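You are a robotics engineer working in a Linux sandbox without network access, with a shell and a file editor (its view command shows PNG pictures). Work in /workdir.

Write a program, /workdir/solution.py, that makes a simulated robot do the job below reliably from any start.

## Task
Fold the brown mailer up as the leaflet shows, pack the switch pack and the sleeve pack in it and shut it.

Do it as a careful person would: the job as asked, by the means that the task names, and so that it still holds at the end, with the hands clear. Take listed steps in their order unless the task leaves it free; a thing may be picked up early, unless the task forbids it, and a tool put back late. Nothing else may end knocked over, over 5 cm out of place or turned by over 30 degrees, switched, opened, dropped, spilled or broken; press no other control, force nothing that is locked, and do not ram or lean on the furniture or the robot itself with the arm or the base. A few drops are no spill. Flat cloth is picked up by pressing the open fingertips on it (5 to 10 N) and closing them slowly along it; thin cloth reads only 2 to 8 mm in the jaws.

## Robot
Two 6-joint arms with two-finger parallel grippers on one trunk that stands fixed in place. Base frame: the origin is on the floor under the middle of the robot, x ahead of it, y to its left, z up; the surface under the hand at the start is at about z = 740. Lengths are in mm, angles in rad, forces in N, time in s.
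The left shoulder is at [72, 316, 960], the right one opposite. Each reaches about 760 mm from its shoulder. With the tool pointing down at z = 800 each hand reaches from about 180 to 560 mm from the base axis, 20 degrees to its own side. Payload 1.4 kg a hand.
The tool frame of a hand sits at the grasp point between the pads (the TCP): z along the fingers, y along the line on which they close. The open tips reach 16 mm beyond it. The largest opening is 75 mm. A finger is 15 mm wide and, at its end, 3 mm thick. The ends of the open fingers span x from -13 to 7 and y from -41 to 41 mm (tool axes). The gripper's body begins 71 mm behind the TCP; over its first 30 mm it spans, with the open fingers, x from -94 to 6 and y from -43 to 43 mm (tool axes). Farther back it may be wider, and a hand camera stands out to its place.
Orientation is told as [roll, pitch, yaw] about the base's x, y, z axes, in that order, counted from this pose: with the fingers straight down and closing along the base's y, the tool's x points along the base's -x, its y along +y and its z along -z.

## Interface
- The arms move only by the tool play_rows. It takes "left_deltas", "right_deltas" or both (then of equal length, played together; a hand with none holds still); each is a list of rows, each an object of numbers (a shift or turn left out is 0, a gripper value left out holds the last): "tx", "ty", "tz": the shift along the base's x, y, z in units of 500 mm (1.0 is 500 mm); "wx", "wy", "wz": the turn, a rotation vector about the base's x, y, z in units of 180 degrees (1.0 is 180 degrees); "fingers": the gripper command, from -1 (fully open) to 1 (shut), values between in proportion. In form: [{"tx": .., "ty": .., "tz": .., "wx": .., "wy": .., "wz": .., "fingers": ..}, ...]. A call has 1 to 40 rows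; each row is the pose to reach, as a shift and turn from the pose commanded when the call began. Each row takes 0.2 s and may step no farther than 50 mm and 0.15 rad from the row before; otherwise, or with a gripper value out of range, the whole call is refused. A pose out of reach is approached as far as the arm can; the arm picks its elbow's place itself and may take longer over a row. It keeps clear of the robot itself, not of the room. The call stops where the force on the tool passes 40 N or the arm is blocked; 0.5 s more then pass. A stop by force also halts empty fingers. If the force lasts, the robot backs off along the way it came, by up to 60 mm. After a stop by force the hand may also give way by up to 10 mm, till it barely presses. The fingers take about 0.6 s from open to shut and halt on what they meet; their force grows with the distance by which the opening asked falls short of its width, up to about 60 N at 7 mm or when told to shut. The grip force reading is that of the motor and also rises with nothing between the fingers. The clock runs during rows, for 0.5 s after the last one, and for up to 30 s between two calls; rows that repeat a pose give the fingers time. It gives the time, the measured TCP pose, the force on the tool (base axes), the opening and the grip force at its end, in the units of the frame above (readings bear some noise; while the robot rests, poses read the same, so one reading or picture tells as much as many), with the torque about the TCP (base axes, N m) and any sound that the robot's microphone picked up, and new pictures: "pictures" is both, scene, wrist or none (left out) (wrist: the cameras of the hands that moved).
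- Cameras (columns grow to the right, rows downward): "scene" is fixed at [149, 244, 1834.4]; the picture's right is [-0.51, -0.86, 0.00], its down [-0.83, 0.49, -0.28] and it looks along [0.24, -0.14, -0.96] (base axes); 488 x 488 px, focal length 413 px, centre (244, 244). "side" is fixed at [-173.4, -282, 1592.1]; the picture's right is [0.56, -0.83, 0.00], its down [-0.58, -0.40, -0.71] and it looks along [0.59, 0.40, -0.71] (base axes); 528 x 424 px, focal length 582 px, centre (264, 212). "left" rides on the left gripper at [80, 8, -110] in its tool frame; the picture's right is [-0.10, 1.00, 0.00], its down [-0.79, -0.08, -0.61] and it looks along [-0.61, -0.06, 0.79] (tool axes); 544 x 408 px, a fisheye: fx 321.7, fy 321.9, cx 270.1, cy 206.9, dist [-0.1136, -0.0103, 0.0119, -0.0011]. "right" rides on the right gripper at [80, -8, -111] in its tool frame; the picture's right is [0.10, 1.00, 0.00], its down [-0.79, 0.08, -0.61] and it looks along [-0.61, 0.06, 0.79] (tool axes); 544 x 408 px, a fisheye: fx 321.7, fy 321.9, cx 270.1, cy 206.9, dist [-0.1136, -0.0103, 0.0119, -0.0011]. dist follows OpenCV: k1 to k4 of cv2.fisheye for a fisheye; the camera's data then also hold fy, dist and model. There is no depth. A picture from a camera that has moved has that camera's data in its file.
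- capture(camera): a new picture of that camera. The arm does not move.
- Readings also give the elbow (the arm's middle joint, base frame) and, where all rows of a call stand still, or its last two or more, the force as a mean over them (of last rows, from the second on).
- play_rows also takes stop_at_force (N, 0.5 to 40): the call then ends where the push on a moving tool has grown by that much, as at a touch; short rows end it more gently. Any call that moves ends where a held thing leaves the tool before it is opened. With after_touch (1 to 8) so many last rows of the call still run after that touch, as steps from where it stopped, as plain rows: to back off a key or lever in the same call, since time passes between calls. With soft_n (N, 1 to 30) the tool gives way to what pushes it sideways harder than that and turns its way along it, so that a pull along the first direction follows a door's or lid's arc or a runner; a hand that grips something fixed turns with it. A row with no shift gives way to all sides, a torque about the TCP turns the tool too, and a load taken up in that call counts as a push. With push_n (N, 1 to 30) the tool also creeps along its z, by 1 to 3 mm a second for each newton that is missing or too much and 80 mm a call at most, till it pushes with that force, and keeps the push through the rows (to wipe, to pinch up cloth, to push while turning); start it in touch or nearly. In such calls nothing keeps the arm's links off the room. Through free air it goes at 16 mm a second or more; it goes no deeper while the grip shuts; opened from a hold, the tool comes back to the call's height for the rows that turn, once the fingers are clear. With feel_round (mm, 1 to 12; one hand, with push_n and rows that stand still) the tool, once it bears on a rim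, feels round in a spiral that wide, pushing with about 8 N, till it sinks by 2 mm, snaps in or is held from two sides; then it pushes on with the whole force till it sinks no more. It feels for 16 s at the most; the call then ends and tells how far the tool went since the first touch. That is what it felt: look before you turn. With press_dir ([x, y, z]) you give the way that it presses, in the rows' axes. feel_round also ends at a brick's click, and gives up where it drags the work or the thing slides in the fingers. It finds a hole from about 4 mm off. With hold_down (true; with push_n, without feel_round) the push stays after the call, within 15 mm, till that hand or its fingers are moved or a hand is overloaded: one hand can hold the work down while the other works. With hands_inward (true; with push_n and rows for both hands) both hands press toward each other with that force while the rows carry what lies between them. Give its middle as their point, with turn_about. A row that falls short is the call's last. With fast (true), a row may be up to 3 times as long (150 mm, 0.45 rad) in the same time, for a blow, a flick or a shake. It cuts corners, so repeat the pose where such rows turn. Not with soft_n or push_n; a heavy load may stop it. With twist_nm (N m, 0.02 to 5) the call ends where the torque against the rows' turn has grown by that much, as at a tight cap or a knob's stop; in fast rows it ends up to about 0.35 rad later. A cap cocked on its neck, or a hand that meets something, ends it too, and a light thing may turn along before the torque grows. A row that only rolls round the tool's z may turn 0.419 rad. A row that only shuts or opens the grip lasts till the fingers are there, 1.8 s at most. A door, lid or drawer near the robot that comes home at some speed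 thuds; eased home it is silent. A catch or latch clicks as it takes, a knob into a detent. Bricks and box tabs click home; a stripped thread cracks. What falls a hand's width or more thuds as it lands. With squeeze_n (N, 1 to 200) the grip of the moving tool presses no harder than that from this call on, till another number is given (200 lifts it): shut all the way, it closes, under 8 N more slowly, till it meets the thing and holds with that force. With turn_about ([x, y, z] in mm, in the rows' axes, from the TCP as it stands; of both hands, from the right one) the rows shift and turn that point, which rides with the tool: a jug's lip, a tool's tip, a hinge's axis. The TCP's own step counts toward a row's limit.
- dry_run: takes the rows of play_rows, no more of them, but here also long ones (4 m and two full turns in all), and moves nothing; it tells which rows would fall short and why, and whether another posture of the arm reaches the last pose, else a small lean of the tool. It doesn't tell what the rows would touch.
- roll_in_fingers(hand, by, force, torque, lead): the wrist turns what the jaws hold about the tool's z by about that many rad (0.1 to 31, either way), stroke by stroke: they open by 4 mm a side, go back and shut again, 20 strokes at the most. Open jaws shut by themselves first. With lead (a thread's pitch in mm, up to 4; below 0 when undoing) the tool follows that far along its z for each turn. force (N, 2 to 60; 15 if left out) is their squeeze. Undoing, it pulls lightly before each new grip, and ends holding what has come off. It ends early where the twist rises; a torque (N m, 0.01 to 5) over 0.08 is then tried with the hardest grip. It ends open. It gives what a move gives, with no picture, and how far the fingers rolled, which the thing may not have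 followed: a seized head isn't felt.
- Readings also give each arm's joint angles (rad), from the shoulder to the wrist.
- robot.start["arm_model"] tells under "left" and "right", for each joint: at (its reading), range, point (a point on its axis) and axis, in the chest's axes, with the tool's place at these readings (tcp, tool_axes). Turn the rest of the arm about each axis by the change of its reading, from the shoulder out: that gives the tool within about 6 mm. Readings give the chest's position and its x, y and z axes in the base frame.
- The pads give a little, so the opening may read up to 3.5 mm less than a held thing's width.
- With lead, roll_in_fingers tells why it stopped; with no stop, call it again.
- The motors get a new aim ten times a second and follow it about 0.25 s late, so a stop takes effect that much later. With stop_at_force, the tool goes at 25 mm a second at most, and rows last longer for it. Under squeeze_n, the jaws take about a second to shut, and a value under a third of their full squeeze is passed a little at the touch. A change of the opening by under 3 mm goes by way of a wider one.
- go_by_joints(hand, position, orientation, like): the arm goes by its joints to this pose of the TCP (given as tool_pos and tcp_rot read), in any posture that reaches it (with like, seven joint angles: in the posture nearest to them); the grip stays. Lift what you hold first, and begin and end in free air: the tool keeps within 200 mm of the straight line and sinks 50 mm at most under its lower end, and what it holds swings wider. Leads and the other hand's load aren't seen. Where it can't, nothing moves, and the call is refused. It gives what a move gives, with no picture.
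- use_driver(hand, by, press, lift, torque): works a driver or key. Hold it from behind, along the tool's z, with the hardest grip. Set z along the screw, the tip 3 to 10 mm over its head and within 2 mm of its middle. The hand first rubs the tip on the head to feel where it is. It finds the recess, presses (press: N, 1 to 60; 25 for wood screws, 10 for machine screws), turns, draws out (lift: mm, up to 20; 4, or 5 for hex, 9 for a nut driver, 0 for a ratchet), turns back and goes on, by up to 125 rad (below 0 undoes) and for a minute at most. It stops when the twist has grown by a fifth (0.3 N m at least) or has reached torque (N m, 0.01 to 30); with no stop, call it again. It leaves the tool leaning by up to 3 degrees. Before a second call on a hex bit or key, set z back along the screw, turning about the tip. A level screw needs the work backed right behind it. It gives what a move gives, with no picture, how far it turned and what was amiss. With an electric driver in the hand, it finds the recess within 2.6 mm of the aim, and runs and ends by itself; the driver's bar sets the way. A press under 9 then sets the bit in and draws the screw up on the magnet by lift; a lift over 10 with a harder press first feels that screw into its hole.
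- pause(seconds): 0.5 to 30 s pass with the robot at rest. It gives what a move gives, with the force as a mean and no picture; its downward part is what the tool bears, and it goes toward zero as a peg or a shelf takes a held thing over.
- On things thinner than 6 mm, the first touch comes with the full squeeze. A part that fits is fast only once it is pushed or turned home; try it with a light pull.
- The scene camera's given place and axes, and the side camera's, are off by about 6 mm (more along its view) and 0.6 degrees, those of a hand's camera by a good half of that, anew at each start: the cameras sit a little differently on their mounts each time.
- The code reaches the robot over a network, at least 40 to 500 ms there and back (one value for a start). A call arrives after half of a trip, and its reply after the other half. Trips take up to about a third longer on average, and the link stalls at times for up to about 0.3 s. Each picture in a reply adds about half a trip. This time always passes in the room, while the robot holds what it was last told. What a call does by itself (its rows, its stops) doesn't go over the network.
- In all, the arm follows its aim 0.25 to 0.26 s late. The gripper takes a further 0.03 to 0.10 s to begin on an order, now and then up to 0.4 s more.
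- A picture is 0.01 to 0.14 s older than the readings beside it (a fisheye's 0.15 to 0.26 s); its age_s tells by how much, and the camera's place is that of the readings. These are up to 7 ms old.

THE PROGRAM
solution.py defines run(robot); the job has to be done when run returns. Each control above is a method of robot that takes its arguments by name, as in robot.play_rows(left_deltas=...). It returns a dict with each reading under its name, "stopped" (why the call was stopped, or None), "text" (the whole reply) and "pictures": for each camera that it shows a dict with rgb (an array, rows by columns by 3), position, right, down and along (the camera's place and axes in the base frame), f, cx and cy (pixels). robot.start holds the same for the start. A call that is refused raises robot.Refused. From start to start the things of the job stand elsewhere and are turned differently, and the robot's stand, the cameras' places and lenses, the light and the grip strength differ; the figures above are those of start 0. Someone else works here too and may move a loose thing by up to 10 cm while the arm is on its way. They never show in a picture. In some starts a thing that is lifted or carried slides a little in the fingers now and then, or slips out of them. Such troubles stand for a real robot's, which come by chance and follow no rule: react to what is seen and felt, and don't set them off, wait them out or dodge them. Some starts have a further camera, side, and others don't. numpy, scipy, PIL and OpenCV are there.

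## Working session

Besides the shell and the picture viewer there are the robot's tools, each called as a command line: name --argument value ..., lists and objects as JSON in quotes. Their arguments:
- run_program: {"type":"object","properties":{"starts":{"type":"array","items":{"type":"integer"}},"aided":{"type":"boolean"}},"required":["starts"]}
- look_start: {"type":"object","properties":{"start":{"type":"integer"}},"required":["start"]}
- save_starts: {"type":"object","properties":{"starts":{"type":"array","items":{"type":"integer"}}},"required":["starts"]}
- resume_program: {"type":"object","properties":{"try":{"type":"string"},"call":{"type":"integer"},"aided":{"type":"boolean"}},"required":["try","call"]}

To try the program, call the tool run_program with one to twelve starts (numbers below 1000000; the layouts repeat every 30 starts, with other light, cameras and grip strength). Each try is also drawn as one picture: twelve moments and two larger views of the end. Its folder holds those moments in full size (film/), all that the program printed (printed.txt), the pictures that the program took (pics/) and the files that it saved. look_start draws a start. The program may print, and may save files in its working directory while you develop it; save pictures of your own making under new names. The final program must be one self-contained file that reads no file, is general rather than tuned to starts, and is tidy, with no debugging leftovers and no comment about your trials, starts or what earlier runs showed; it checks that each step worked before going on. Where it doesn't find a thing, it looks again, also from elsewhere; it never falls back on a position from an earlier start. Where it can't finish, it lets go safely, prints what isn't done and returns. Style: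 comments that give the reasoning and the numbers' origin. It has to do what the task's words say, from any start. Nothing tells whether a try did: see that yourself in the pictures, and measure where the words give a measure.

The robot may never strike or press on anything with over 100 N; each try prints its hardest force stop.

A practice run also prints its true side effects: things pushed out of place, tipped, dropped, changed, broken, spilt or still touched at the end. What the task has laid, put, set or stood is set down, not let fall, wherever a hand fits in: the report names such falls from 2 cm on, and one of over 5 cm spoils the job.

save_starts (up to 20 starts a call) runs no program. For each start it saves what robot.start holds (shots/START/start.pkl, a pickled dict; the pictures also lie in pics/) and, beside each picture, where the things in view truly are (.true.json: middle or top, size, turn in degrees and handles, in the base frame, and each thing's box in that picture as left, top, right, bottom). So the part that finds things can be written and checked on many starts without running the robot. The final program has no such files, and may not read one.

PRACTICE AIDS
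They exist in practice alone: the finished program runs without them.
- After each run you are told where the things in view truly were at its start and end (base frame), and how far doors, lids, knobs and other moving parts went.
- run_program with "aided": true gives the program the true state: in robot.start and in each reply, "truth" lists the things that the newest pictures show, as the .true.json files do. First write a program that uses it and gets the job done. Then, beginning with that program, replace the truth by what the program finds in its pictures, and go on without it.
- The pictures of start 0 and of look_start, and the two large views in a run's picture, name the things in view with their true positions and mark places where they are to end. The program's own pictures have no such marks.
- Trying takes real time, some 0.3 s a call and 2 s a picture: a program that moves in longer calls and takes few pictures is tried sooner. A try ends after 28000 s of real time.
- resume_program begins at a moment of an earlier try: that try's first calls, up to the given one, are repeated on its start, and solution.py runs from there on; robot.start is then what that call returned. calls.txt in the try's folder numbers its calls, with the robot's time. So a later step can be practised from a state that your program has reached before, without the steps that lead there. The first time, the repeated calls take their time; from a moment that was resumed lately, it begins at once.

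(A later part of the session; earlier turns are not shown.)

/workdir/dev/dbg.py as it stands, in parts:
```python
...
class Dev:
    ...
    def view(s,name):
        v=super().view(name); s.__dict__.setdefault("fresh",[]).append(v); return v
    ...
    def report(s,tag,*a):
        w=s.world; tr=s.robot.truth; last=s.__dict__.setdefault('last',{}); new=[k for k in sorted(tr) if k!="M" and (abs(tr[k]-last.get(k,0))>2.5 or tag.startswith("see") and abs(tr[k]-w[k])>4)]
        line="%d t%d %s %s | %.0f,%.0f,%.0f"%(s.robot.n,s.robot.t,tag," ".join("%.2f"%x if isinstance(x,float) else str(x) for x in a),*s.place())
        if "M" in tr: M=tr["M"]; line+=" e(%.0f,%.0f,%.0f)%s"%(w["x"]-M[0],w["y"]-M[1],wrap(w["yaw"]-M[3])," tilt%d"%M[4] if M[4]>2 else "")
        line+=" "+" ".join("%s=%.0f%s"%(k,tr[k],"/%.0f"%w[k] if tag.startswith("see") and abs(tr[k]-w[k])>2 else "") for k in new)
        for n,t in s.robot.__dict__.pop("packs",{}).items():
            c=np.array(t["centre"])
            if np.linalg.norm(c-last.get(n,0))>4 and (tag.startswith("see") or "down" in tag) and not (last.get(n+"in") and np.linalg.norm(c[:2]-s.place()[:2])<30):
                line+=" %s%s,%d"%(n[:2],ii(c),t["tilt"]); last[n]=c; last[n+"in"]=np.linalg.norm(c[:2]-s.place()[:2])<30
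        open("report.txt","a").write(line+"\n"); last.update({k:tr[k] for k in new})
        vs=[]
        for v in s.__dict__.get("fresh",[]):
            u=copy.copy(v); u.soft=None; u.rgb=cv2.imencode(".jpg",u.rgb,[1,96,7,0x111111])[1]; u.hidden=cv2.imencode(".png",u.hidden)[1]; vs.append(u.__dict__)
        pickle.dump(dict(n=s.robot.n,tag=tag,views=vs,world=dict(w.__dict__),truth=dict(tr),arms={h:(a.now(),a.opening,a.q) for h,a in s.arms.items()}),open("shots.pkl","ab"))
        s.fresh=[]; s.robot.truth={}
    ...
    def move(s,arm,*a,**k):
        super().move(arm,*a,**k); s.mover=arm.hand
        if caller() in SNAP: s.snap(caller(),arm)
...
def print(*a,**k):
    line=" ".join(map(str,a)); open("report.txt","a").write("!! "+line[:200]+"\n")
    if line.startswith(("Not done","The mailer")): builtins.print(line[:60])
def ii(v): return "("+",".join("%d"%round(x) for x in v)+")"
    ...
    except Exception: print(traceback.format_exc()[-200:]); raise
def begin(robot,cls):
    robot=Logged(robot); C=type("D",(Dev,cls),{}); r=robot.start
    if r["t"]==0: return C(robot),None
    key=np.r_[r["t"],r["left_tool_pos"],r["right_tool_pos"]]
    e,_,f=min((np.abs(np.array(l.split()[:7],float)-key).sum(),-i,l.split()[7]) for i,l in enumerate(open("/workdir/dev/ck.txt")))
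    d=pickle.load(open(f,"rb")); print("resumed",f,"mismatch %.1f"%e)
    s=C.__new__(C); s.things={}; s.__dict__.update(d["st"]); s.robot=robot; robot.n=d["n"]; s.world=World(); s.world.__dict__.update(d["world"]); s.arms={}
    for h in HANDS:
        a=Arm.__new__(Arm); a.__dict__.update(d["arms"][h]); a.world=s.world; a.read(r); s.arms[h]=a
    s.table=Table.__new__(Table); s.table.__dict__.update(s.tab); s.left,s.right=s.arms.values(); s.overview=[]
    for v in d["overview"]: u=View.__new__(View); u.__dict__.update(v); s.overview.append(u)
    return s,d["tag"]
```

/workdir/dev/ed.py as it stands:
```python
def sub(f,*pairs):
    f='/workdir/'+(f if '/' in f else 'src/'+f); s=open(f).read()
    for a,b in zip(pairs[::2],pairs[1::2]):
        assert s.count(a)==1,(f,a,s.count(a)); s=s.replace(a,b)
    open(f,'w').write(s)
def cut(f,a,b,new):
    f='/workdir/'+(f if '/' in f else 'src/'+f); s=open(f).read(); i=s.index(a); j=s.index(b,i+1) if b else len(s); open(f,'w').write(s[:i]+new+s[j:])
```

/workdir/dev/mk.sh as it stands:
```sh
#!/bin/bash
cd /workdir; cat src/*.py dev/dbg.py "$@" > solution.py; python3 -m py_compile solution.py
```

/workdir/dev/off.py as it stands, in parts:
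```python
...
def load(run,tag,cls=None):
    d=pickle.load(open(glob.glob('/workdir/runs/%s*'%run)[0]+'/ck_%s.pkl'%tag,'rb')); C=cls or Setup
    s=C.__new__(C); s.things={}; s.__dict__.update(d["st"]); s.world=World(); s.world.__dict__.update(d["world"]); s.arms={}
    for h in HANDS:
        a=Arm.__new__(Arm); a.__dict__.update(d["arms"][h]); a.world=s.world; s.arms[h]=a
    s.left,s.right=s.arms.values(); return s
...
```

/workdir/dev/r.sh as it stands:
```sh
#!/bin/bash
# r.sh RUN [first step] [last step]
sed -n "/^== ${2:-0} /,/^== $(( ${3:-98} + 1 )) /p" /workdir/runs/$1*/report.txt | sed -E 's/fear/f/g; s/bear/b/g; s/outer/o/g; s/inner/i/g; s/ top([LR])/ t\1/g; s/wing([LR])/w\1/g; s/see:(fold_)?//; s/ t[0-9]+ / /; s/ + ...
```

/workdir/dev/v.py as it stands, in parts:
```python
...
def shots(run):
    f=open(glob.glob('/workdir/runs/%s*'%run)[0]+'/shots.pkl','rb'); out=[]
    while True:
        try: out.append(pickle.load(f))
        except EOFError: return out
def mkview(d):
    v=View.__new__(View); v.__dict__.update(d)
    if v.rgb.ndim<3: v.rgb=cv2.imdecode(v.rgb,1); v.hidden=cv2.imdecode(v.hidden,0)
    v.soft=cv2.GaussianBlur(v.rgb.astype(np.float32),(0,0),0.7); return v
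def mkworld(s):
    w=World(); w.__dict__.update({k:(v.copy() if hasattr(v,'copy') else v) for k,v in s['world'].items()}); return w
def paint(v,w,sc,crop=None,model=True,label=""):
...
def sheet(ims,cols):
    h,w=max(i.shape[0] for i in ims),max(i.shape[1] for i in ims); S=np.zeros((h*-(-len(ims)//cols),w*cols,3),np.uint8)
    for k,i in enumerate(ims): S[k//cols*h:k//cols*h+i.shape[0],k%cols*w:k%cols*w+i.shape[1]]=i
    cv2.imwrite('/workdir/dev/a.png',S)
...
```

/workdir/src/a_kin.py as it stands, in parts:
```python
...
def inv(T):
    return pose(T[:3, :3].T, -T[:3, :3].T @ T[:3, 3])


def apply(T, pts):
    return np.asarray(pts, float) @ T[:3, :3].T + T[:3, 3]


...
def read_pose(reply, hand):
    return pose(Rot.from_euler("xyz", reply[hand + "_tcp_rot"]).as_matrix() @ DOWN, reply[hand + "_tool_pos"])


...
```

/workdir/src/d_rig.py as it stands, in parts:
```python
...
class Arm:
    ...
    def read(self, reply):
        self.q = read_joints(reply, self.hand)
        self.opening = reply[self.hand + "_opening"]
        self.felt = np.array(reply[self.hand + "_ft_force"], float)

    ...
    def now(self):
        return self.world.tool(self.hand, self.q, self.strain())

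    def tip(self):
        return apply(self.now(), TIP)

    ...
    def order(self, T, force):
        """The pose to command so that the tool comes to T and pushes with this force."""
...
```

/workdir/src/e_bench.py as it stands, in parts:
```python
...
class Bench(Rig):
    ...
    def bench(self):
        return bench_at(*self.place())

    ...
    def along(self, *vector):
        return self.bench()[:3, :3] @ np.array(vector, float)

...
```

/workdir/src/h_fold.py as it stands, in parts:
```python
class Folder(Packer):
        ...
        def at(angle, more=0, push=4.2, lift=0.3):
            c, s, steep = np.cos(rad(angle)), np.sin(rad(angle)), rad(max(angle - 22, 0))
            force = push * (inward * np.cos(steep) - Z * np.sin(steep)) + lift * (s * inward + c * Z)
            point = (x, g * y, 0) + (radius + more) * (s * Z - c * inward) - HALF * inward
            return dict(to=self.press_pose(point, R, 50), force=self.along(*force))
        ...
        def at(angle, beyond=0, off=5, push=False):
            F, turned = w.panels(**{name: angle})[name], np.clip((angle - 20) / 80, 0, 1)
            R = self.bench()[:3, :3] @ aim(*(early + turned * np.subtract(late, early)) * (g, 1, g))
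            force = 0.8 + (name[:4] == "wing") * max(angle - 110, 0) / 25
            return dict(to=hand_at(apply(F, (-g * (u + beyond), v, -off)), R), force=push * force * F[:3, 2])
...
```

```bash
cd /workdir; bash dev/r.sh 073_start3 10 18 | grep -v -E "^ck|set_down" | cut -c1-170 | head -95
```

```text
== 10 fold the right side wall
252 side 0.79 404,-1,0 e(-0,4,0) front=89 wL=-16/-21 wR=6/1
254 pry 0.93 404,-2,1 e(0,3,1) 
256 pry 0.90 405,-2,1 e(1,2,1) iR=-0 wR=6/2
258 pry 0.92 405,-2,1 e(1,2,1) 
260 pry 0.94 405,-2,1 e(1,2,1) tR=18 wR=6/2
267 right_back 0.85 404,-1,1 e(0,3,1) back=87
272 latch R (-3,-90,14) m(4,-1,1) op8.6 404,-1,1 e(-1,2,1) fR=90 iR=111 oR=90 tR=69
!!    # 273 heard: click, click
275 latch R (-2,-92,13) m(5,-3,0) op9.1 404,-1,1 e(-1,2,1) iR=100 tR=80
278 latch R (-3,-91,12) m(4,-2,-1) op8.5 404,-1,1 e(-1,2,1) 
282 side 0.88 405,1,1 e(-0,4,1) fL=92/86
== 11 fold the left side wall
291 side 0.89 404,2,1 e(-1,5,0) fL=92/86
293 pry 0.91 405,1,1 e(0,4,0) fL=92/86
295 pry 0.95 406,1,2 e(1,4,1) fL=92/86
297 pry 0.95 406,1,2 e(1,4,1) fL=92/86
299 pry 0.96 405,2,2 e(-0,5,1) fL=92/86
301 pry 0.95 406,1,2 e(1,4,1) fL=92/86
303 pry 0.95 406,2,2 e(1,6,1) fL=92/86
305 pry 0.87 406,1,2 e(1,5,1) fL=92/86
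307 pry 0.95 406,1,2 e(1,5,1) fL=92/86
!! fold the left side wall: the flap does not come up
313 recover 0.86 405,-0,2 e(0,4,1) fL=92/86
320 side 0.91 405,1,1 e(-0,4,0) fL=92/86
322 pry 0.92 405,1,2 e(0,4,1) fL=92/86
324 pry 0.94 406,1,2 e(1,4,1) fL=92/86
326 pry 0.92 406,1,2 e(1,4,1) fL=92/86
328 pry 0.93 406,1,2 e(1,4,1) fL=92/86
330 pry 0.90 407,1,2 e(2,4,1) fL=92/86
332 pry 0.95 406,1,2 e(1,5,1) fL=92/86 tL=18/20
337 latch L (-3,89,14) m(4,0,1) op8.6 406,1,2 e(-1,6,1) bL=90 iL=111 oL=90 tL=69
340 latch L (-5,87,11) m(2,-2,-2) op9.4 406,1,2 e(-1,6,1) iL=101 tL=80
343 latch L (-5,88,11) m(2,-1,-2) op8.3 406,1,2 e(0,6,1) 
347 side 0.89 406,-1,1 e(-1,4,0) tL=80/84
!!    # 353 heard: click, click
== 12 pack the switch pack
365 slide 0.83 401,-0,-47 e(2,2,1) iL=88/102 tL=93/84
370 pack 0.75 400,1,-48 e(1,3,0) iL=88/102 tL=92/84
394 pack 0.75 400,1,-48 e(1,3,0) bR=90/84 iL=88/103 tL=92/84
== 13 pack the sleeve pack
403 slide 0.77 405,-1,48 e(2,3,1) fR=90/84 iL=88/102 tL=92/85
408 pack 0.77 404,-2,48 e(1,2,1) iL=88/102 tL=92/85
431 pack 0.81 404,-1,47 e(1,3,0) iL=88/101 tL=92/85 tuck=0/5
== 14 fold the tuck flap
441 slide 0.85 397,3,-11 e(0,2,1) fR=90/84 iL=88/101 tL=92/85
445 tuck 0.72 397,3,-11 e(0,3,1) bR=90/84 fR=90/84 iL=88/101 tL=92/86
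451 top L (92,57,162) m(2,1,2) op2.0 397,3,-11 e(0,3,1) back=84 lid=-22 tuck=113
457 tuck 0.71 398,3,-12 e(1,3,1) bR=90/84 fR=90/84 iL=88/101 lid=-6 tL=91/86
== 15 fold the left wing
462 slide 0.85 408,-4,-1 e(-0,3,1) bR=90/84 fR=90/84 iL=88/101 tL=91/86
466 wing 0.76 409,-4,-1 e(1,3,1) bR=90/84 fR=90/84 iL=88/101 tL=91/86
470 top L (60,60,109) m(6,9,0) op0.2 409,-4,-1 e(2,3,-0) lid=-11 tuck=61 wL=154
475 wing 0.79 408,-4,-1 e(0,4,1) bR=90/84 fR=90/84 iL=88/101 lid=-8 tL=91/86 wL=92
== 16 fold the right wing
485 wing 0.78 408,-6,-0 e(-0,3,1) fR=90/84 iL=89/101 tL=91/86
489 top R (61,-58,108) m(5,-8,-1) op0.2 408,-6,-0 e(-0,3,1) wR=154
494 wing 0.75 408,-5,0 e(-1,4,1) iL=89/101 tL=91/86 wR=92
== 17 crease the lid
500 crease_lid 0.72 408,-4,-0 e(-1,5,1) bR=90/84 fR=90/84 iL=89/101 tL=90/86
505 top L (-33,8,73) m(-3,8,-9) op0.1 408,-4,-0 e(-3,1,1) back=91 lid=85 tuck=57
512 crease_lid 0.76 411,-1,-0 e(-0,4,1) bL=90/85 iL=89/101 lid=53 tL=90/86
== 18 shut the lid
519 shut_lid R (118,49,5) m(1,-1,-6) op56.1 411,-1,-0 e(-0,4,1) 
525 shut_lid R (114,47,6) m(4,-3,2) op55.8 411,-1,-0 e(-0,4,1) 
529 shut_lid L (-22,6,116) m(-2,1,-4) op59.8 411,-1,-0 e(-3,4,2) tuck=110
!!    # 530 stopped in row 13 (left hand): the held thing left the tool; the commanded pose is now the measured one
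533 shut_lid L (-34,3,75) m(-3,-2,-2) op43.8 411,-1,-0 e(-3,5,1) lid=74 tuck=102
536 shut_lid L (-43,10,73) m(0,6,-5) op56.1 411,-1,-0 e(-3,4,2) lid=82 tuck=97
541 shut_lid L (-43,10,69) m(1,5,2) op55.5 411,-1,-0 e(-3,4,2) lid=91 tuck=88
543 top L (-43,10,69) m(1,5,2) op55.5 411,-1,-0 e(-3,4,2) 
549 shut_lid 0.75 414,-1,-1 e(-1,5,1) iL=89/101 lid=91/84 tL=90/86
!! shut the lid: the lid stays at 84 degrees and its flap at 90
554 recover 0.76 415,-3,-1 iL=89/101 lid=91/84
560 shut_lid R (116,48,5) m(-1,-2,-6) op55.9 415,-3,-1 e(-0,3,1) 
565 shut_lid R (111,48,5) m(1,-1,1) op55.7 415,-3,-1 e(1,3,1) 
570 shut_lid L (-38,2,50) m(-15,-2,-12) op59.8 415,-3,-1 e(1,3,1) 
573 shut_lid L (-30,5,78) m(1,1,1) op43.9 415,-3,-1 e(-0,0,4) 
576 shut_lid L (-53,14,65) m(-10,10,-13) op55.9 415,-3,-1 e(-0,0,4) 
581 shut_lid L (-54,14,70) m(-10,10,3) op55.4 415,-3,-1 e(-0,0,4) 
583 top L (-54,14,70) m(-10,10,3) op55.4 415,-3,-1 e(-0,0,4) 
589 shut_lid 0.73 417,-1,-4 e(-0,4,1) iL=90/101 lid=92/84
!! shut the lid: the lid stays at 84 degrees and its flap at 85
594 recover 0.74 417,-2,-4 iL=90/101 iR=98/102 lid=92/85
600 shut_lid R (118,48,6) m(1,-1,-5) op55.8 417,-2,-4 e(0,3,1) 
606 shut_lid R (112,48,6) m(2,-1,2) op55.7 417,-2,-4 e(0,3,1) 
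611 shut_lid L (-37,1,50) m(-14,-3,-11) op60.6 417,-2,-4 e(-1,3,1) 
614 shut_lid L (-28,5,78) m(3,0,1) op43.8 417,-2,-4 e(-2,1,3) 
617 shut_lid L (-54,13,66) m(-11,9,-12) op55.7 417,-2,-4 e(-2,1,3) 
622 shut_lid L (-53,14,69) m(-9,10,3) op55.4 417,-2,-4 e(-2,1,3) 
624 top L (-53,14,69) m(-9,10,3) op55.4 417,-2,-4 e(-2,1,3) 
630 shut_lid 0.73 421,-1,-6 e(-1,4,1) iL=90/101 iR=98/102 lid=92/84
!! shut the lid: the lid stays at 84 degrees and its flap at 86
635 recover 0.77 422,-2,-6 iL=90/101 iR=98/103 lid=92/85
641 shut_lid R (117,48,5) m(0,-2,-6) op55.9 422,-2,-6 e(-0,3,1) 
```

```bash
cd /workdir; bash dev/r.sh 073_start19 10 11 | cut -c1-150 | head -48; bash dev/r.sh 073_start8 14 14 | cut -c1-150; grep -h '^!!' runs/073_start{3,8}/report.txt | cut -c1-130
```

```text
== 10 fold the right side wall
231 side 0.92 425,2,-0 e(4,-4,-0) fL=93/86 front=89
233 pry 0.94 425,3,-1 e(4,-3,-1) fL=93/86
235 pry 0.98 425,2,-1 e(4,-5,-1) fL=93/86 tR=18
242 right_back 0.93 426,1,-0 e(5,-5,-0) back=87 fL=93/86
247 latch R (-3,-89,13) m(4,0,0) op8.4 426,1,-0 e(3,-5,-0) bR=90 iR=109 oR=90 tR=71
250 latch R (-3,-89,12) m(4,0,-1) op9.3 426,1,-0 e(3,-5,-0) iR=104 tR=76
253 latch R (-3,-89,12) m(4,0,-1) op8.4 426,1,-0 e(3,-5,-0) 
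257 side 0.87 427,2,-1 e(4,-4,-1) fL=93/86 tR=77/81
!!    # 261 heard: click, click
ck 263 t593
== 11 fold the left side wall
273 slide 0.90 411,0,-0 e(4,-3,-0) fL=93/87 iR=93/102 tR=87/84
276 side 0.75 409,-1,-1 e(2,-4,-1) fL=93/87 iR=93/102
278 pry 0.91 409,1,-1 e(3,-1,-1) fL=93/87 iR=93/102
280 pry 0.92 410,-1,-0 e(4,-3,-0) fL=93/87 iR=93/102 tL=18
285 latch L (-4,88,13) m(3,-1,0) op8.9 410,-1,-0 e(4,-1,1) bL=90 fL=90 iL=111 oL=90 tL=69
288 latch L (-4,88,14) m(3,-1,1) op8.9 410,-1,-0 e(4,-1,1) 
291 latch L (-5,88,13) m(2,-1,0) op8.9 410,-1,-0 e(4,-1,1) 
295 side 0.85 409,-3,-1 e(3,-3,-0) iL=64/62 iR=93/102 oL=51 tL=53/48
!! fold the left side wall: the side wall springs open
301 recover 0.80 409,-3,-1 e(3,-3,-0) bL=86/90 iL=64/57 iR=93/102
308 side 0.81 408,-3,-2 e(2,-3,-1) iL=64/55 iR=94/102
313 latch L (14,74,57) m(21,-15,44) op33.2 408,-3,-2 e(-5,1,1) back=91 bL=123 fL=99 iL=127 oL=91 tL=-12
316 latch L (18,71,54) m(25,-18,41) op38.1 408,-3,-2 e(-5,1,1) fL=93 iL=113 tL=6
319 latch L (17,73,52) m(24,-16,39) op34.0 408,-3,-2 e(-5,1,1) bL=115 fL=110 iL=129 tL=-9
!! fold the left side wall: the side wall is 34.0 mm thick
326 recover FAIL 415,32,-3 e(4,36,-1) bL=88 fL=90 iL=74/99 iR=93/102 lid=-0/7 oL=52/92 tL=18/81 tuck=0/7
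!! fold the left side wall: the mailer does not look as it should
331 recover FAIL 414,33,-4 e(3,37,-2) iL=74/99 iR=93/102 lid=-0/10 oL=52/93 tL=18/81 tuck=0/7
!! fold the left side wall: the mailer does not look as it should
!! Not done: fold the left side wall; pack the switch pack; pack the sleeve pack; fold the tuck flap; fold the left wing; fold the right wing; crease 
== 14 fold the tuck flap
389 slide 0.85 388,-2,-12 e(1,-2,0) fR=90/85 iL=88/100 iR=96/102 tL=92/84
!!    # 391 right hand out of reach, approached as far as the arm can: row 1 (row 1: the arm would meet the robot's body; short by 20.0 mm and 0.07 ra
!! fold the tuck flap: right hand out of reach, approached as far as the arm can: row 1 (row 1: the arm would meet the robot's body; short by 20.0 mm 
!!    # 392 right hand out of reach, approached as far as the arm can: row 5 (row 5: the arm would meet the robot's body; short by 5.0 mm and 0.0 rad)
!! fold the tuck flap: right hand out of reach, approached as far as the arm can: row 5 (row 5: the arm would meet the robot's body; short by 5.0 mm a
397 recover 0.81 363,-19,-14 e(1,-3,-0) bL=90/85 bR=90/85 fL=90/85 fR=90/85 iL=88/100 iR=95/102 tL=92/84
!!    # 400 right hand out of reach, approached as far as the arm can: row 2 (row 2: the arm would meet the robot's body; short by 10.0 mm and 0.0 rad
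!! fold the tuck flap: right hand out of reach, approached as far as the arm can: row 2 (row 2: the arm would meet the robot's body; short by 10.0 mm 
406 recover 0.74 363,-19,-14 e(1,-3,-0) bL=90/85 bR=90/85 fL=90/85 fR=90/85 iL=88/100 iR=95/102 tL=92/84
!!    # 409 right hand out of reach, approached as far as the arm can: row 2 (row 2: the arm would meet the robot's body; short by 10.0 mm and 0.0 rad
!! fold the tuck flap: right hand out of reach, approached as far as the arm can: row 2 (row 2: the arm would meet the robot's body; short by 10.0 mm 
409 end 363,-19,-14 e(1,-3,-0) bR=90/85 fL=90/85 fR=90/85 iR=95/102 tL=92/84
!! Not done: fold the tuck flap; fold the left wing; fold the right wing; crease the lid; shut the lid
!!    # 136 stopped in row 5 (right hand): the force on the tool passed its limit at 40 N (the readings are from after the stop); 
!! fold the right ears: an ear still stands out
!!    # 273 heard: click, click
!! fold the left side wall: the flap does not come up
!!    # 353 heard: click, click
!!    # 530 stopped in row 13 (left hand): the held thing left the tool; the commanded pose is now the measured one
!! shut the lid: the lid stays at 84 degrees and its flap at 90
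!! shut the lid: the lid stays at 84 degrees and its flap at 85
!! shut the lid: the lid stays at 84 degrees and its flap at 86
!! shut the lid: the lid stays at 85 degrees and its flap at 85
!! Not done: shut the lid
!!    # 241 heard: click, click
!! fold the left side wall: the flap does not come up
!!    # 305 heard: click, click
!!    # 391 right hand out of reach, approached as far as the arm can: row 1 (row 1: the arm would meet the robot's body; short by
!! fold the tuck flap: right hand out of reach, approached as far as the arm can: row 1 (row 1: the arm would meet the robot's bod
!!    # 392 right hand out of reach, approached as far as the arm can: row 5 (row 5: the arm would meet the robot's body; short by
!! fold the tuck flap: right hand out of reach, approached as far as the arm can: row 5 (row 5: the arm would meet the robot's bod
!!    # 400 right hand out of reach, approached as far as the arm can: row 2 (row 2: the arm would meet the robot's body; short by
!! fold the tuck flap: right hand out of reach, approached as far as the arm can: row 2 (row 2: the arm would meet the robot's bod
!!    # 409 right hand out of reach, approached as far as the arm can: row 2 (row 2: the arm would meet the robot's body; short by
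!! fold the tuck flap: right hand out of reach, approached as far as the arm can: row 2 (row 2: the arm would meet the robot's bod
!! Not done: fold the tuck flap; fold the left wing; fold the right wing; crease the lid; shut the lid
```

```bash
cd /workdir; bash dev/r.sh 073_start3 6 6 | cut -c1-130;  bash dev/r.sh 073_start3 9 9 | cut -c1-130; grep -h "stopped in" runs/073_start19/report.txt | cut -c1-60; grep -E "^(135|136|137|138) r" runs/073_start3/joints.txt | cut -d'|' -f1,3,7,8 | cut -c1-200; for r in 3 19 8; do bash dev/r.sh 073_start$r 5 11 | grep -E " pry " | awk '{printf "%s ", ($0 ~ /[bft][LR]=[1-4][0-9]/ ? "Y" : ".")}'; echo; done; sed -n '/^def joints_for/,/^def /p' src/a_kin.py
```

```text
== 6 lift the front wall
127 drag 0.94 443,6,19 e(1,4,1) bR=-11/-2
132 pry 0.96 441,5,19 e(-1,3,1) bR=-11/-6
134 pry 0.99 443,5,19 e(1,3,1) bR=-11/-6 fR=37
!!    # 136 stopped in row 5 (right hand): the force on the tool passed its limit at 40 N (the readings are from after the stop); 
147 wall 0.94 437,-4,10 e(-0,4,1) fR=15
ck 148 t300
== 7 fold the front wall
== 9 fold the right ears
206 ears 0.76 433,8,2 e(0,4,1) fR=-4/14
210 top R (46,-66,31) m(3,-4,-1) op0.0 433,8,2 e(-11,-11,-5) back=80 bR=108 wR=6
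216 top R (-33,-67,30) m(8,-6,-2) op0.0 433,8,2 e(-10,-10,-4) bR=65 fR=158
220 ears 0.40 433,12,3 e(-9,-5,-2) bR=65/23 fL=92/88 fR=95/91 wR=6/1
!! fold the right ears: an ear still stands out
226 recover 0.84 438,16,4 e(0,4,1) bR=65/24
233 drag 0.87 405,-1,-0 e(1,4,1) bR=65/25
240 ears 0.85 405,-2,0 e(1,3,1) bR=65/25
244 top R (42,-63,31) m(3,-1,0) op0.1 405,-2,0 e(1,3,1) back=73 bR=146
248 ears 0.90 404,-2,0 e(0,3,1) bR=87 wR=6/2
ck 249 t589
== 10 fold the right side wall
!!    # 75 stopped in row 20 (right hand): the force on the 
135 r 39 | strain  -0.24   0.83   0.39  -1.10  -0.83   0.55 | felt   0.30  -0.30   1.90 | miss  -1.27  -0.75  -0.78 
136 r  5 | strain   0.00   0.12   0.00  -0.13  -0.09   0.03 | felt   1.10  -0.90   0.50 | miss  -3.49  -7.56   6.18 
137 r  5 | strain   1.57   1.99  -1.29  -1.14   1.18   0.01 | felt  -3.50  -2.00   3.40 | miss  -0.25  -6.45   6.52 
138 r  5 | strain   0.26   0.79  -0.32   0.06  -0.14   0.01 | felt  -1.40  -1.30   2.60 | miss   4.56  -0.16   1.84 
. Y . Y . Y . . . Y . . . . . . . . . . . . . Y 
. Y . Y . Y . Y . Y 
. Y . Y . Y . Y . . . . . . . . . Y 
def joints_for(hand, T):
    """The six joint angles that put the TCP at T (elbow up), or None out of reach."""
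    s = SIGN[hand]
    x, z = T[:3, 0], T[:3, 2]
    w = T[:3, 3] - 166.3 * z - 44.0 * x - (60.0, 300.0 * s, 960.0)
    a = np.arctan2(w[1], w[0])
    ahead, side = np.array([np.cos(a), np.sin(a), 0]), np.array([-np.sin(a), np.cos(a), 0])
    pitch = np.arctan2(-z[2], z @ ahead)
    swing = np.arcsin(np.clip(z @ side, -1, 1))
    r, h = w @ ahead - 20 - 74 * np.cos(pitch), w[2] + 74 * np.sin(pitch)
    d, fore = np.hypot(r, h), np.hypot(245, 60)
    if d > 264 + fore - 1 or d < 40:
        return None
    q2 = np.arctan2(r, h) - np.arccos((264 ** 2 + d * d - fore ** 2) / (2 * 264 * d))
    q3 = np.arccos((d * d - 264 ** 2 - fore ** 2) / (2 * 264 * fore)) + np.arctan2(60, 245)
    x0 = -np.sin(pitch) * ahead - np.cos(pitch) * Z
    roll = np.arctan2(np.cross(x0, x) @ z, x0 @ x)
    return np.array([-s * a, q2, q3, pitch + np.pi / 2 - q2 - q3, np.pi / 2 + s * swing, -s * roll])


def chain(hand, q):
```

```bash
cd /workdir/dev; python3 - <<'E'
from v import *
ims=[]
for run,n,c,m in (("073_start3",549,"l",1),("073_start3",549,"r",1),("073_start3",291,"l",1),("073_start3",293,"l",1),("073_start19",288,"l",0),("073_start19",308,"l",1)):
    s,d=[(s,d) for s in shots(run) if s['n']==n for d in s['views'] if d['name'][0]==c][-1]
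    ims.append(paint(mkview(d),mkworld(s),1.2,(70,0,470,300),m,"%s %d"%(run[-3:],n)))
sheet(ims,3)
E
```

```text
(no output)
```

View /workdir/dev/a.png

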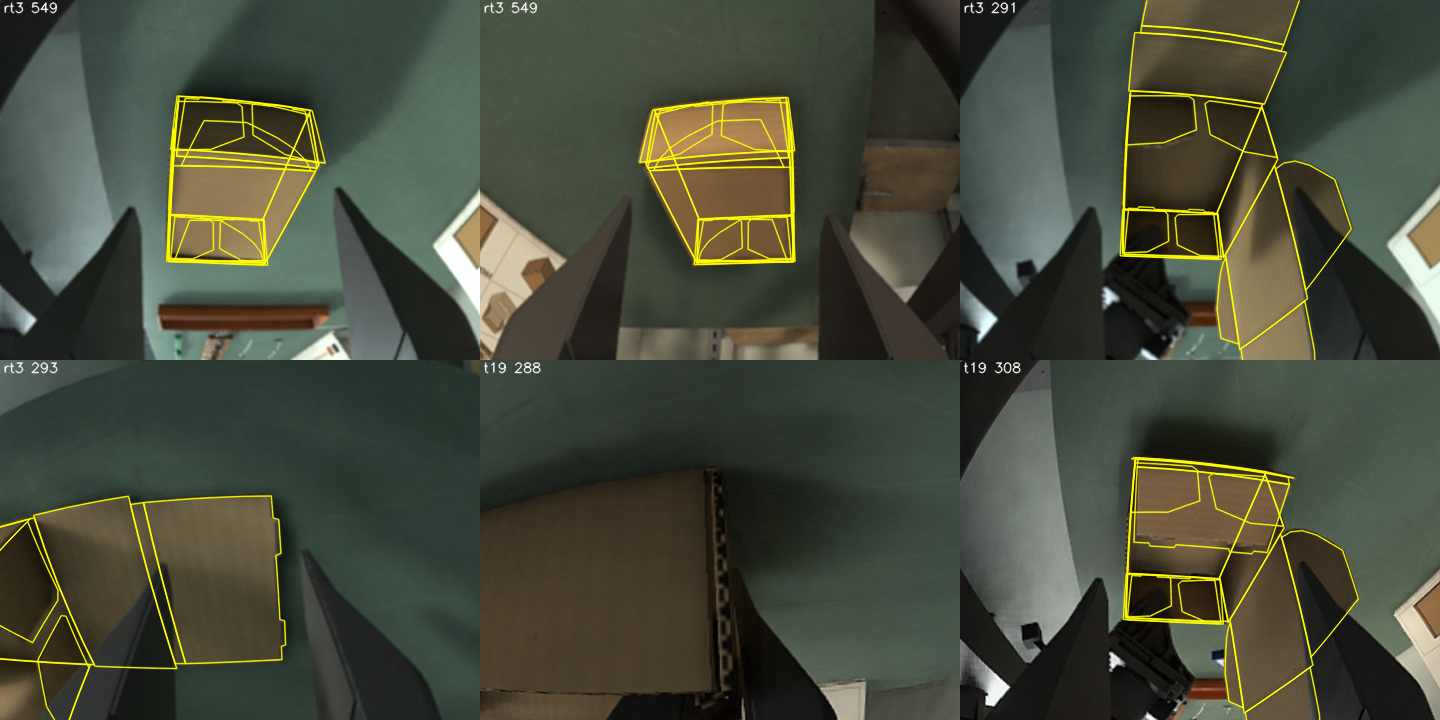

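```bash
cd /workdir/dev; python3 - <<'E'
from ed import *
sub('dev/dbg.py','''arms={h:(a.now(),a.opening,a.q) for h,a in s.arms.items()}),open''','''arms={h:(a.now(),a.opening,a.q) for h,a in s.arms.items()},full={h:{k:v for k,v in a.__dict__.items() if k!="world"} for h,a in s.arms.items()},st={k:getattr(s,k,None) for k in ("latched","unsure","packs")}),open''',
'''def begin(robot,cls):''','''def restore(robot,run,n):
    """state as reported at call n of that run"""
    d=glob.glob("/workdir/runs/"+run)[0]; k=[int(l.split()[1]) for l in open(d+"/report.txt") if l.startswith("ck ")]
    s,_=begin(robot,Folder,d+"/ck_s%d.pkl"%(int(open(d+"/report.txt").read().split("== ")[1].split()[0])+sum(c<=n for c in k))); f=open(d+"/shots.pkl","rb")
    while True:
        r=pickle.load(f)
        if r["n"]==n: break
    s.world.__dict__.update(r["world"]); s.robot.n=n; s.__dict__.update(r.get("st",{}))
    for h,a in s.arms.items():
        if "full" in r: a.__dict__.update(r["full"][h])
        else: a.told=read_pose(robot.start,h); a.goal=a.now(); a.task=None
    return s
def tell(s,tag,arm,*names):
    s.view(arm.hand); s.view("side" if "side" in s.fixed else "scene"); tr=dict(s.robot.truth)
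    builtins.print(s.robot.n,tag,ii(apply(inv(s.bench()),arm.tip())),"op%.1f"%arm.opening,*["%.1f"%tr.get(k,np.nan) for k in names]); s.report(tag); return tr
def begin(robot,cls,given=None):''','''    d=pickle.load(open(f,"rb"));''','''    f=given or f; d=pickle.load(open(f,"rb"));''')
E
cat > e1.py <<'E'
def run(robot):
    s=restore(robot,"073_start19",285); a=s.left; at=functools.partial(s.roll_stop,a)
    a.goal=at(80,13,15)["to"]; a.told=a.order(at(89,13,0)["to"],np.zeros(3))
    T=lambda t:tell(s,t,a,"outerL","topL","innerL","front","back")
    T("start")
    s.move(a,dict(open=10.5,rows=6,force=s.along(0,-1.5,0))); T("loose")
    s.move(a,dict(open=0,rows=6),squeeze_n=3); T("light")
    s.move(a,dict(force=-12*Z,rows=4)); T("push")
    s.move(a,dict(open=0,force=-8*Z,rows=4),squeeze_n=200); T("hard")
    s.move(a,dict(open=10.5,rows=6,force=s.along(0,1.5,-8))); T("loose2")
E
cd ..; bash dev/mk.sh dev/e1.py
```

```text
(no output)
```

resume_program --try "runs/073_start19" --call 285 --aided true

```text
start 19: the program ran to its end; ended at 652 s after 17 calls; force stops 1, the hardest at 40 N; side effects: sm box is still touched; sm box right side is still touched; sm box right inner is still touched; sm box left side is still touched; sm box left inner is still touched; picture: runs/074_start19/film.png
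truly, at the start (base frame, mm): brown mailer middle [545.0, 37.0, 742.0], turned 54.0 degrees; switch pack middle [554.0, -392.0, 749.0], turned -56.0 degrees; brown mailer inside top [542.0, 39.0, 743.0], turned 54.0 degrees; sleeve pack middle [435.0, 346.0, 748.0], turned 82.0 degrees; brown mailer tuck flap middle [340.0, 186.0, 741.0], turned to 0.0 degrees (shut 90.0, open 0.0); brown mailer left lid wing middle [344.0, 54.0, 742.0], turned to -0.0 degrees (shut 90.0, open 0.0); brown mailer lid middle [406.0, 138.0, 742.0], turned to 0.0 degrees (shut 90.0, open 0.0); brown mailer right lid wing middle [466.0, 223.0, 742.0], turned to -0.0 degrees (shut 90.0, open 0.0); brown mailer back wall middle [475.0, 88.0, 742.0], turned to -0.0 degrees (shut 90.0, open 0.0); brown mailer left back ear middle [409.0, -6.0, 742.0], turned to -0.0 degrees (shut 90.0, open 0.0); scrap tray middle [505.0, -590.0, 754.0], turned -90.0 degrees; rusty switch middle [410.0, -700.0, 744.0], turned -85.0 degrees; brown mailer right back ear middle [543.0, 180.0, 742.0], turned to -0.0 degrees (shut 90.0, open 0.0); brown mailer left outer wall middle [473.0, -64.0, 742.0], turned to -0.0 degrees (shut 90.0, open 0.0); brown mailer left wall top middle [453.0, -91.0, 742.0], turned to -0.0 degrees (shut 90.0, open 0.0); brown mailer left inner wall middle [433.0, -118.0, 742.0], turned to -0.0 degrees (shut 90.0, open 0.0)
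truly, at the end (base frame, mm): brown mailer middle [406.0, 0.0, 741.0], turned -91.0 degrees; switch pack middle [554.0, -392.0, 749.0], turned -56.0 degrees; sleeve pack middle [431.0, 416.0, 748.0], turned 80.0 degrees; brown mailer right front ear middle [373.0, -90.0, 771.0], turned to 89.5 degrees (shut 90.0, open 0.0); brown mailer left front ear middle [375.0, 91.0, 771.0], turned to 89.5 degrees (shut 90.0, open 0.0); brown mailer left outer wall middle [407.0, 93.0, 772.0], turned to 89.8 degrees (shut 90.0, open 0.0); brown mailer left inner wall middle [407.0, 86.0, 775.0], turned to 108.6 degrees (shut 90.0, open 0.0); brown mailer right inner wall middle [405.0, -87.0, 773.0], turned to 93.0 degrees (shut 90.0, open 0.0); brown mailer right outer wall middle [405.0, -93.0, 772.0], turned to 89.9 degrees (shut 90.0, open 0.0); brown mailer right wall top middle [405.0, -90.0, 803.0], turned to 87.4 degrees (shut 90.0, open 0.0); brown mailer left wall top middle [407.0, 90.0, 804.0], turned to 69.5 degrees (shut 90.0, open 0.0); brown mailer left back ear middle [441.0, 90.0, 772.0], turned to 89.5 degrees (shut 90.0, open 0.0); brown mailer front wall middle [349.0, 1.0, 772.0], turned to 88.9 degrees (shut 90.0, open 0.0); brown mailer right lid wing middle [470.0, -105.0, 858.0], turned to 0.3 degrees (shut 90.0, open 0.0); brown mailer back wall middle [465.0, -1.0, 772.0], turned to 85.7 degrees (shut 90.0, open 0.0); brown mailer left lid wing middle [479.0, 103.0, 857.0], turned to -17.4 degrees (shut 90.0, open 0.0)
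truly, parts that move: brown mailer tuck flap turns from 90 (shut) to 0 (open) degrees: 0 at the start, 0 to 0.1 on the way, 0 at the end; brown mailer left lid wing turns from 90 (shut) to 0 (open) degrees: -0 at the start, -34.5 to 0.2 on the way, -17.4 at the end; brown mailer lid turns from 90 (shut) to 0 (open) degrees: 0 at the start, -9.3 to 0.2 on the way, -0 at the end; brown mailer right lid wing turns from 90 (shut) to 0 (open) degrees: -0 at the start, -0 to 0.4 on the way, 0.3 at the end; brown mailer back wall turns from 90 (shut) to 0 (open) degrees: -0 at the start, -0.1 to 146.7 on the way, 85.7 at the end; brown mailer left back ear turns from 90 (shut) to 0 (open) degrees: -0 at the start, -20.9 to 144.6 on the way, 89.5 at the end; brown mailer right back ear turns from 90 (shut) to 0 (open) degrees: -0 at the start, -25.2 to 143.2 on the way, 89.5 at the end; brown mailer left outer wall turns from 90 (shut) to 0 (open) degrees: -0 at the start, -1.1 to 90 on the way, 89.8 at the end
287 start (-5,88,13) op8.9 90.0 69.2 110.9 88.9 85.7
290 loose (-5,87,13) op10.7 89.8 69.4 108.6 88.9 85.7
293 light (-5,88,13) op10.7 89.8 69.5 108.7 88.9 85.7
296 push (-7,87,12) op11.2 89.8 69.5 108.7 88.9 85.7
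299 hard (-7,88,11) op8.7 90.0 69.4 110.7 88.9 85.7
302 loose2 (-15,88,7) op11.5 89.8 69.5 108.6 88.9 nan
```

```bash
cd /workdir/dev; cat > e1.py <<'E'
def run(robot):
    s=restore(robot,"073_start19",285); a=s.left; at=functools.partial(s.roll_stop,a)
    a.goal=at(80,13,15)["to"]; a.told=a.order(at(89,13,0)["to"],np.zeros(3))
    T=lambda t:tell(s,t,a,"outerL","topL","innerL")
    s.move(a,dict(at(83,13,12),rows=4),at(83,22,12)); T("loose")
    s.move(a,dict(at(85,22,12,force=(5,0)),rows=3)); T("out5")
    s.move(a,at(85,22,12,force=(5,-4)),at(85,9,12,force=(5,-4)),speed=20); T("down")
    s.move(a,at(83,9,12),at(83,22,12)); T("up")
    s.move(a,dict(at(85,22,12,force=(8,0)),rows=3)); T("out8")
    s.move(a,at(85,22,12,force=(8,-6)),at(85,9,12,force=(8,-6)),speed=20); T("down")
E
cd ..; bash dev/mk.sh dev/e1.py
```

```text
(no output)
```

resume_program --try "runs/073_start19" --call 285 --aided true

```text
start 19: the program ran to its end; ended at 652 s after 18 calls; force stops 0; side effects: sm box right side is still touched; sm box right inner is still touched; sm box left inner is still touched; picture: runs/075_start19/film.png
truly, at the start (base frame, mm): brown mailer middle [545.0, 37.0, 742.0], turned 54.0 degrees; switch pack middle [554.0, -392.0, 749.0], turned -56.0 degrees; brown mailer inside top [542.0, 39.0, 743.0], turned 54.0 degrees; sleeve pack middle [435.0, 346.0, 748.0], turned 82.0 degrees; brown mailer tuck flap middle [340.0, 186.0, 741.0], turned to 0.0 degrees (shut 90.0, open 0.0); brown mailer left lid wing middle [344.0, 54.0, 742.0], turned to -0.0 degrees (shut 90.0, open 0.0); brown mailer lid middle [406.0, 138.0, 742.0], turned to 0.0 degrees (shut 90.0, open 0.0); brown mailer right lid wing middle [466.0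, 223.0, 742.0], turned to -0.0 degrees (shut 90.0, open 0.0); brown mailer back wall middle [475.0, 88.0, 742.0], turned to -0.0 degrees (shut 90.0, open 0.0); brown mailer left back ear middle [409.0, -6.0, 742.0], turned to -0.0 degrees (shut 90.0, open 0.0); scrap tray middle [505.0, -590.0, 754.0], turned -90.0 degrees; rusty switch middle [410.0, -700.0, 744.0], turned -85.0 degrees; brown mailer right back ear middle [543.0, 180.0, 742.0], turned to -0.0 degrees (shut 90.0, open 0.0); brown mailer left outer wall middle [473.0, -64.0, 742.0], turned to -0.0 degrees (shut 90.0, open 0.0); brown mailer left wall top middle [453.0, -91.0, 742.0], turned to -0.0 degrees (shut 90.0, open 0.0); brown mailer left inner wall middle [433.0, -118.0, 742.0], turned to -0.0 degrees (shut 90.0, open 0.0)
truly, at the end (base frame, mm): brown mailer middle [402.0, 8.0, 741.0], turned -90.0 degrees; switch pack middle [554.0, -392.0, 749.0], turned -56.0 degrees; sleeve pack middle [431.0, 416.0, 748.0], turned 80.0 degrees; brown mailer right front ear middle [371.0, -82.0, 771.0], turned to 89.5 degrees (shut 90.0, open 0.0); brown mailer left outer wall middle [401.0, 102.0, 772.0], turned to 89.9 degrees (shut 90.0, open 0.0); brown mailer left inner wall middle [401.0, 95.0, 775.0], turned to 109.5 degrees (shut 90.0, open 0.0); brown mailer left front ear middle [369.0, 98.0, 771.0], turned to 89.5 degrees (shut 90.0, open 0.0); brown mailer right inner wall middle [403.0, -79.0, 773.0], turned to 93.5 degrees (shut 90.0, open 0.0); brown mailer right outer wall middle [403.0, -85.0, 772.0], turned to 89.6 degrees (shut 90.0, open 0.0); brown mailer right wall top middle [403.0, -82.0, 803.0], turned to 86.9 degrees (shut 90.0, open 0.0); brown mailer left wall top middle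 [401.0, 98.0, 804.0], turned to 69.3 degrees (shut 90.0, open 0.0); brown mailer left back ear middle [435.0, 99.0, 772.0], turned to 89.5 degrees (shut 90.0, open 0.0); brown mailer right back ear middle [437.0, -82.0, 772.0], turned to 89.5 degrees (shut 90.0, open 0.0); brown mailer front wall middle [345.0, 8.0, 772.0], turned to 88.9 degrees (shut 90.0, open 0.0); brown mailer back wall middle [461.0, 9.0, 772.0], turned to 85.7 degrees (shut 90.0, open 0.0); brown mailer right lid wing middle [468.0, -96.0, 858.0], turned to 0.3 degrees (shut 90.0, open 0.0)
truly, parts that move: brown mailer tuck flap turns from 90 (shut) to 0 (open) degrees: 0 at the start, 0 to 0 on the way, 0 at the end; brown mailer left lid wing turns from 90 (shut) to 0 (open) degrees: -0 at the start, -17.4 to -0 on the way, -17.4 at the end; brown mailer lid turns from 90 (shut) to 0 (open) degrees: 0 at the start, 0 to 0 on the way, 0 at the end; brown mailer right lid wing turns from 90 (shut) to 0 (open) degrees: -0 at the start, -0 to 0.3 on the way, 0.3 at the end; brown mailer back wall turns from 90 (shut) to 0 (open) degrees: -0 at the start, -0 to 85.7 on the way, 85.7 at the end; brown mailer left back ear turns from 90 (shut) to 0 (open) degrees: -0 at the start, -0 to 89.6 on the way, 89.5 at the end; brown mailer right back ear turns from 90 (shut) to 0 (open) degrees: -0 at the start, -0 to 89.6 on the way, 89.5 at the end; brown mailer left outer wall turns from 90 (shut) to 0 (open) degrees: -0 at the start, -0 to 90 on the way, 89.9 at the end
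288 loose (-4,89,27) op11.7 89.8 69.5 109.0
291 out5 (-5,90,27) op12.4 89.9 69.4 109.0
294 down (-5,89,13) op12.4 89.9 69.4 109.1
297 up (-6,87,25) op11.8 89.8 69.5 109.0
300 out8 (-8,96,26) op12.5 89.9 69.4 109.1
303 down (-11,98,8) op12.6 89.9 69.3 109.4
```

```bash
cd /workdir/dev; cat > e1.py <<'E'
def run(robot):
    s=restore(robot,"073_start19",285); a=s.left; at=functools.partial(s.roll_stop,a)
    a.goal=at(80,13,15)["to"]; a.told=a.order(at(89,13,0)["to"],np.zeros(3))
    T=lambda t:tell(s,t,a,"outerL","topL","innerL")
    s.move(a,dict(at(85,13,13,-4),rows=4),at(85,20,13,-4)); T("loose")
    for t in (-6,-9):
        s.move(a,dict(at(85,20,13,t),rows=3)); T("tilt%d"%t)
        s.move(a,at(85,20,13,t,force=(0,-8)),at(85,9,13,t,force=(0,-8)),speed=20); T("down")
        s.move(a,dict(force=-18*Z)); T("down18")
        if "click" in s.heard[-3000:]: break
        s.move(a,at(85,9,13,-2),at(85,20,13,-2)); T("up")
E
cd ..; bash dev/mk.sh dev/e1.py
```

```text
(no output)
```

resume_program --try "runs/073_start19" --call 285 --aided true

```text
start 19: the program ran to its end; ended at 657 s after 25 calls; force stops 0; side effects: sm box is still touched; sm box right side is still touched; sm box right inner is still touched; sm box left side is still touched; sm box left inner is still touched; picture: runs/076_start19/film.png
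truly, at the start (base frame, mm): brown mailer middle [545.0, 37.0, 742.0], turned 54.0 degrees; switch pack middle [554.0, -392.0, 749.0], turned -56.0 degrees; brown mailer inside top [542.0, 39.0, 743.0], turned 54.0 degrees; sleeve pack middle [435.0, 346.0, 748.0], turned 82.0 degrees; brown mailer tuck flap middle [340.0, 186.0, 741.0], turned to 0.0 degrees (shut 90.0, open 0.0); brown mailer left lid wing middle [344.0, 54.0, 742.0], turned to -0.0 degrees (shut 90.0, open 0.0); brown mailer lid middle [406.0, 138.0, 742.0], turned to 0.0 degrees (shut 90.0, open 0.0); brown mailer right lid wing middle [466.0, 223.0, 742.0], turned to -0.0 degrees (shut 90.0, open 0.0); brown mailer back wall middle [475.0, 88.0, 742.0], turned to -0.0 degrees (shut 90.0, open 0.0); brown mailer left back ear middle [409.0, -6.0, 742.0], turned to -0.0 degrees (shut 90.0, open 0.0); scrap tray middle [505.0, -590.0, 754.0], turned -90.0 degrees; rusty switch middle [410.0, -700.0, 744.0], turned -85.0 degrees; brown mailer right back ear middle [543.0, 180.0, 742.0], turned to -0.0 degrees (shut 90.0, open 0.0); brown mailer left outer wall middle [473.0, -64.0, 742.0], turned to -0.0 degrees (shut 90.0, open 0.0); brown mailer left wall top middle [453.0, -91.0, 742.0], turned to -0.0 degrees (shut 90.0, open 0.0); brown mailer left inner wall middle [433.0, -118.0, 742.0], turned to -0.0 degrees (shut 90.0, open 0.0)
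truly, at the end (base frame, mm): brown mailer middle [406.0, 0.0, 741.0], turned -91.0 degrees; switch pack middle [554.0, -392.0, 749.0], turned -56.0 degrees; sleeve pack middle [431.0, 416.0, 748.0], turned 80.0 degrees; brown mailer right front ear middle [373.0, -90.0, 771.0], turned to 89.5 degrees (shut 90.0, open 0.0); brown mailer left outer wall middle [408.0, 93.0, 772.0], turned to 90.4 degrees (shut 90.0, open 0.0); brown mailer left inner wall middle [408.0, 86.0, 774.0], turned to 100.5 degrees (shut 90.0, open 0.0); brown mailer right inner wall middle [405.0, -87.0, 773.0], turned to 93.1 degrees (shut 90.0, open 0.0); brown mailer right outer wall middle [405.0, -94.0, 772.0], turned to 89.8 degrees (shut 90.0, open 0.0); brown mailer right wall top middle [405.0, -90.0, 803.0], turned to 87.4 degrees (shut 90.0, open 0.0); brown mailer left wall top middle [408.0, 89.0, 803.0], turned to 79.9 degrees (shut 90.0, open 0.0); brown mailer left back ear middle [442.0, 89.0, 772.0], turned to 90.0 degrees (shut 90.0, open 0.0); brown mailer right back ear middle [439.0, -91.0, 772.0], turned to 89.5 degrees (shut 90.0, open 0.0); brown mailer front wall middle [349.0, 1.0, 772.0], turned to 88.9 degrees (shut 90.0, open 0.0); brown mailer right lid wing middle [470.0, -106.0, 858.0], turned to 0.3 degrees (shut 90.0, open 0.0); brown mailer back wall middle [465.0, -1.0, 772.0], turned to 85.7 degrees (shut 90.0, open 0.0); brown mailer left lid wing middle [480.0, 102.0, 857.0], turned to -17.4 degrees (shut 90.0, open 0.0)
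truly, parts that move: brown mailer tuck flap turns from 90 (shut) to 0 (open) degrees: 0 at the start, 0 to 0 on the way, 0 at the end; brown mailer left lid wing turns from 90 (shut) to 0 (open) degrees: -0 at the start, -17.4 to -0 on the way, -17.4 at the end; brown mailer lid turns from 90 (shut) to 0 (open) degrees: 0 at the start, 0 to 0 on the way, 0 at the end; brown mailer right lid wing turns from 90 (shut) to 0 (open) degrees: -0 at the start, -0 to 0.3 on the way, 0.3 at the end; brown mailer back wall turns from 90 (shut) to 0 (open) degrees: -0 at the start, -0 to 85.7 on the way, 85.7 at the end; brown mailer left back ear turns from 90 (shut) to 0 (open) degrees: -0 at the start, -0 to 90 on the way, 90 at the end; brown mailer right back ear turns from 90 (shut) to 0 (open) degrees: -0 at the start, -0 to 89.8 on the way, 89.5 at the end; brown mailer left outer wall turns from 90 (shut) to 0 (open) degrees: -0 at the start, -0 to 90.4 on the way, 90.4 at the end
288 loose (-4,89,23) op12.7 89.8 69.6 108.6
291 tilt-6 (-4,88,26) op13.3 89.9 69.4 108.7
294 down (-7,88,10) op13.5 90.4 68.7 109.6
298 down18 (-7,86,8) op12.8 90.4 68.7 109.7
301 up (-11,89,18) op12.9 89.9 69.4 108.9
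304 tilt-9 (-12,90,21) op13.7 90.4 68.6 110.2
307 down (-12,90,10) op14.3 90.4 79.8 100.5
310 down18 (-12,89,8) op14.2 90.4 79.9 100.5
```

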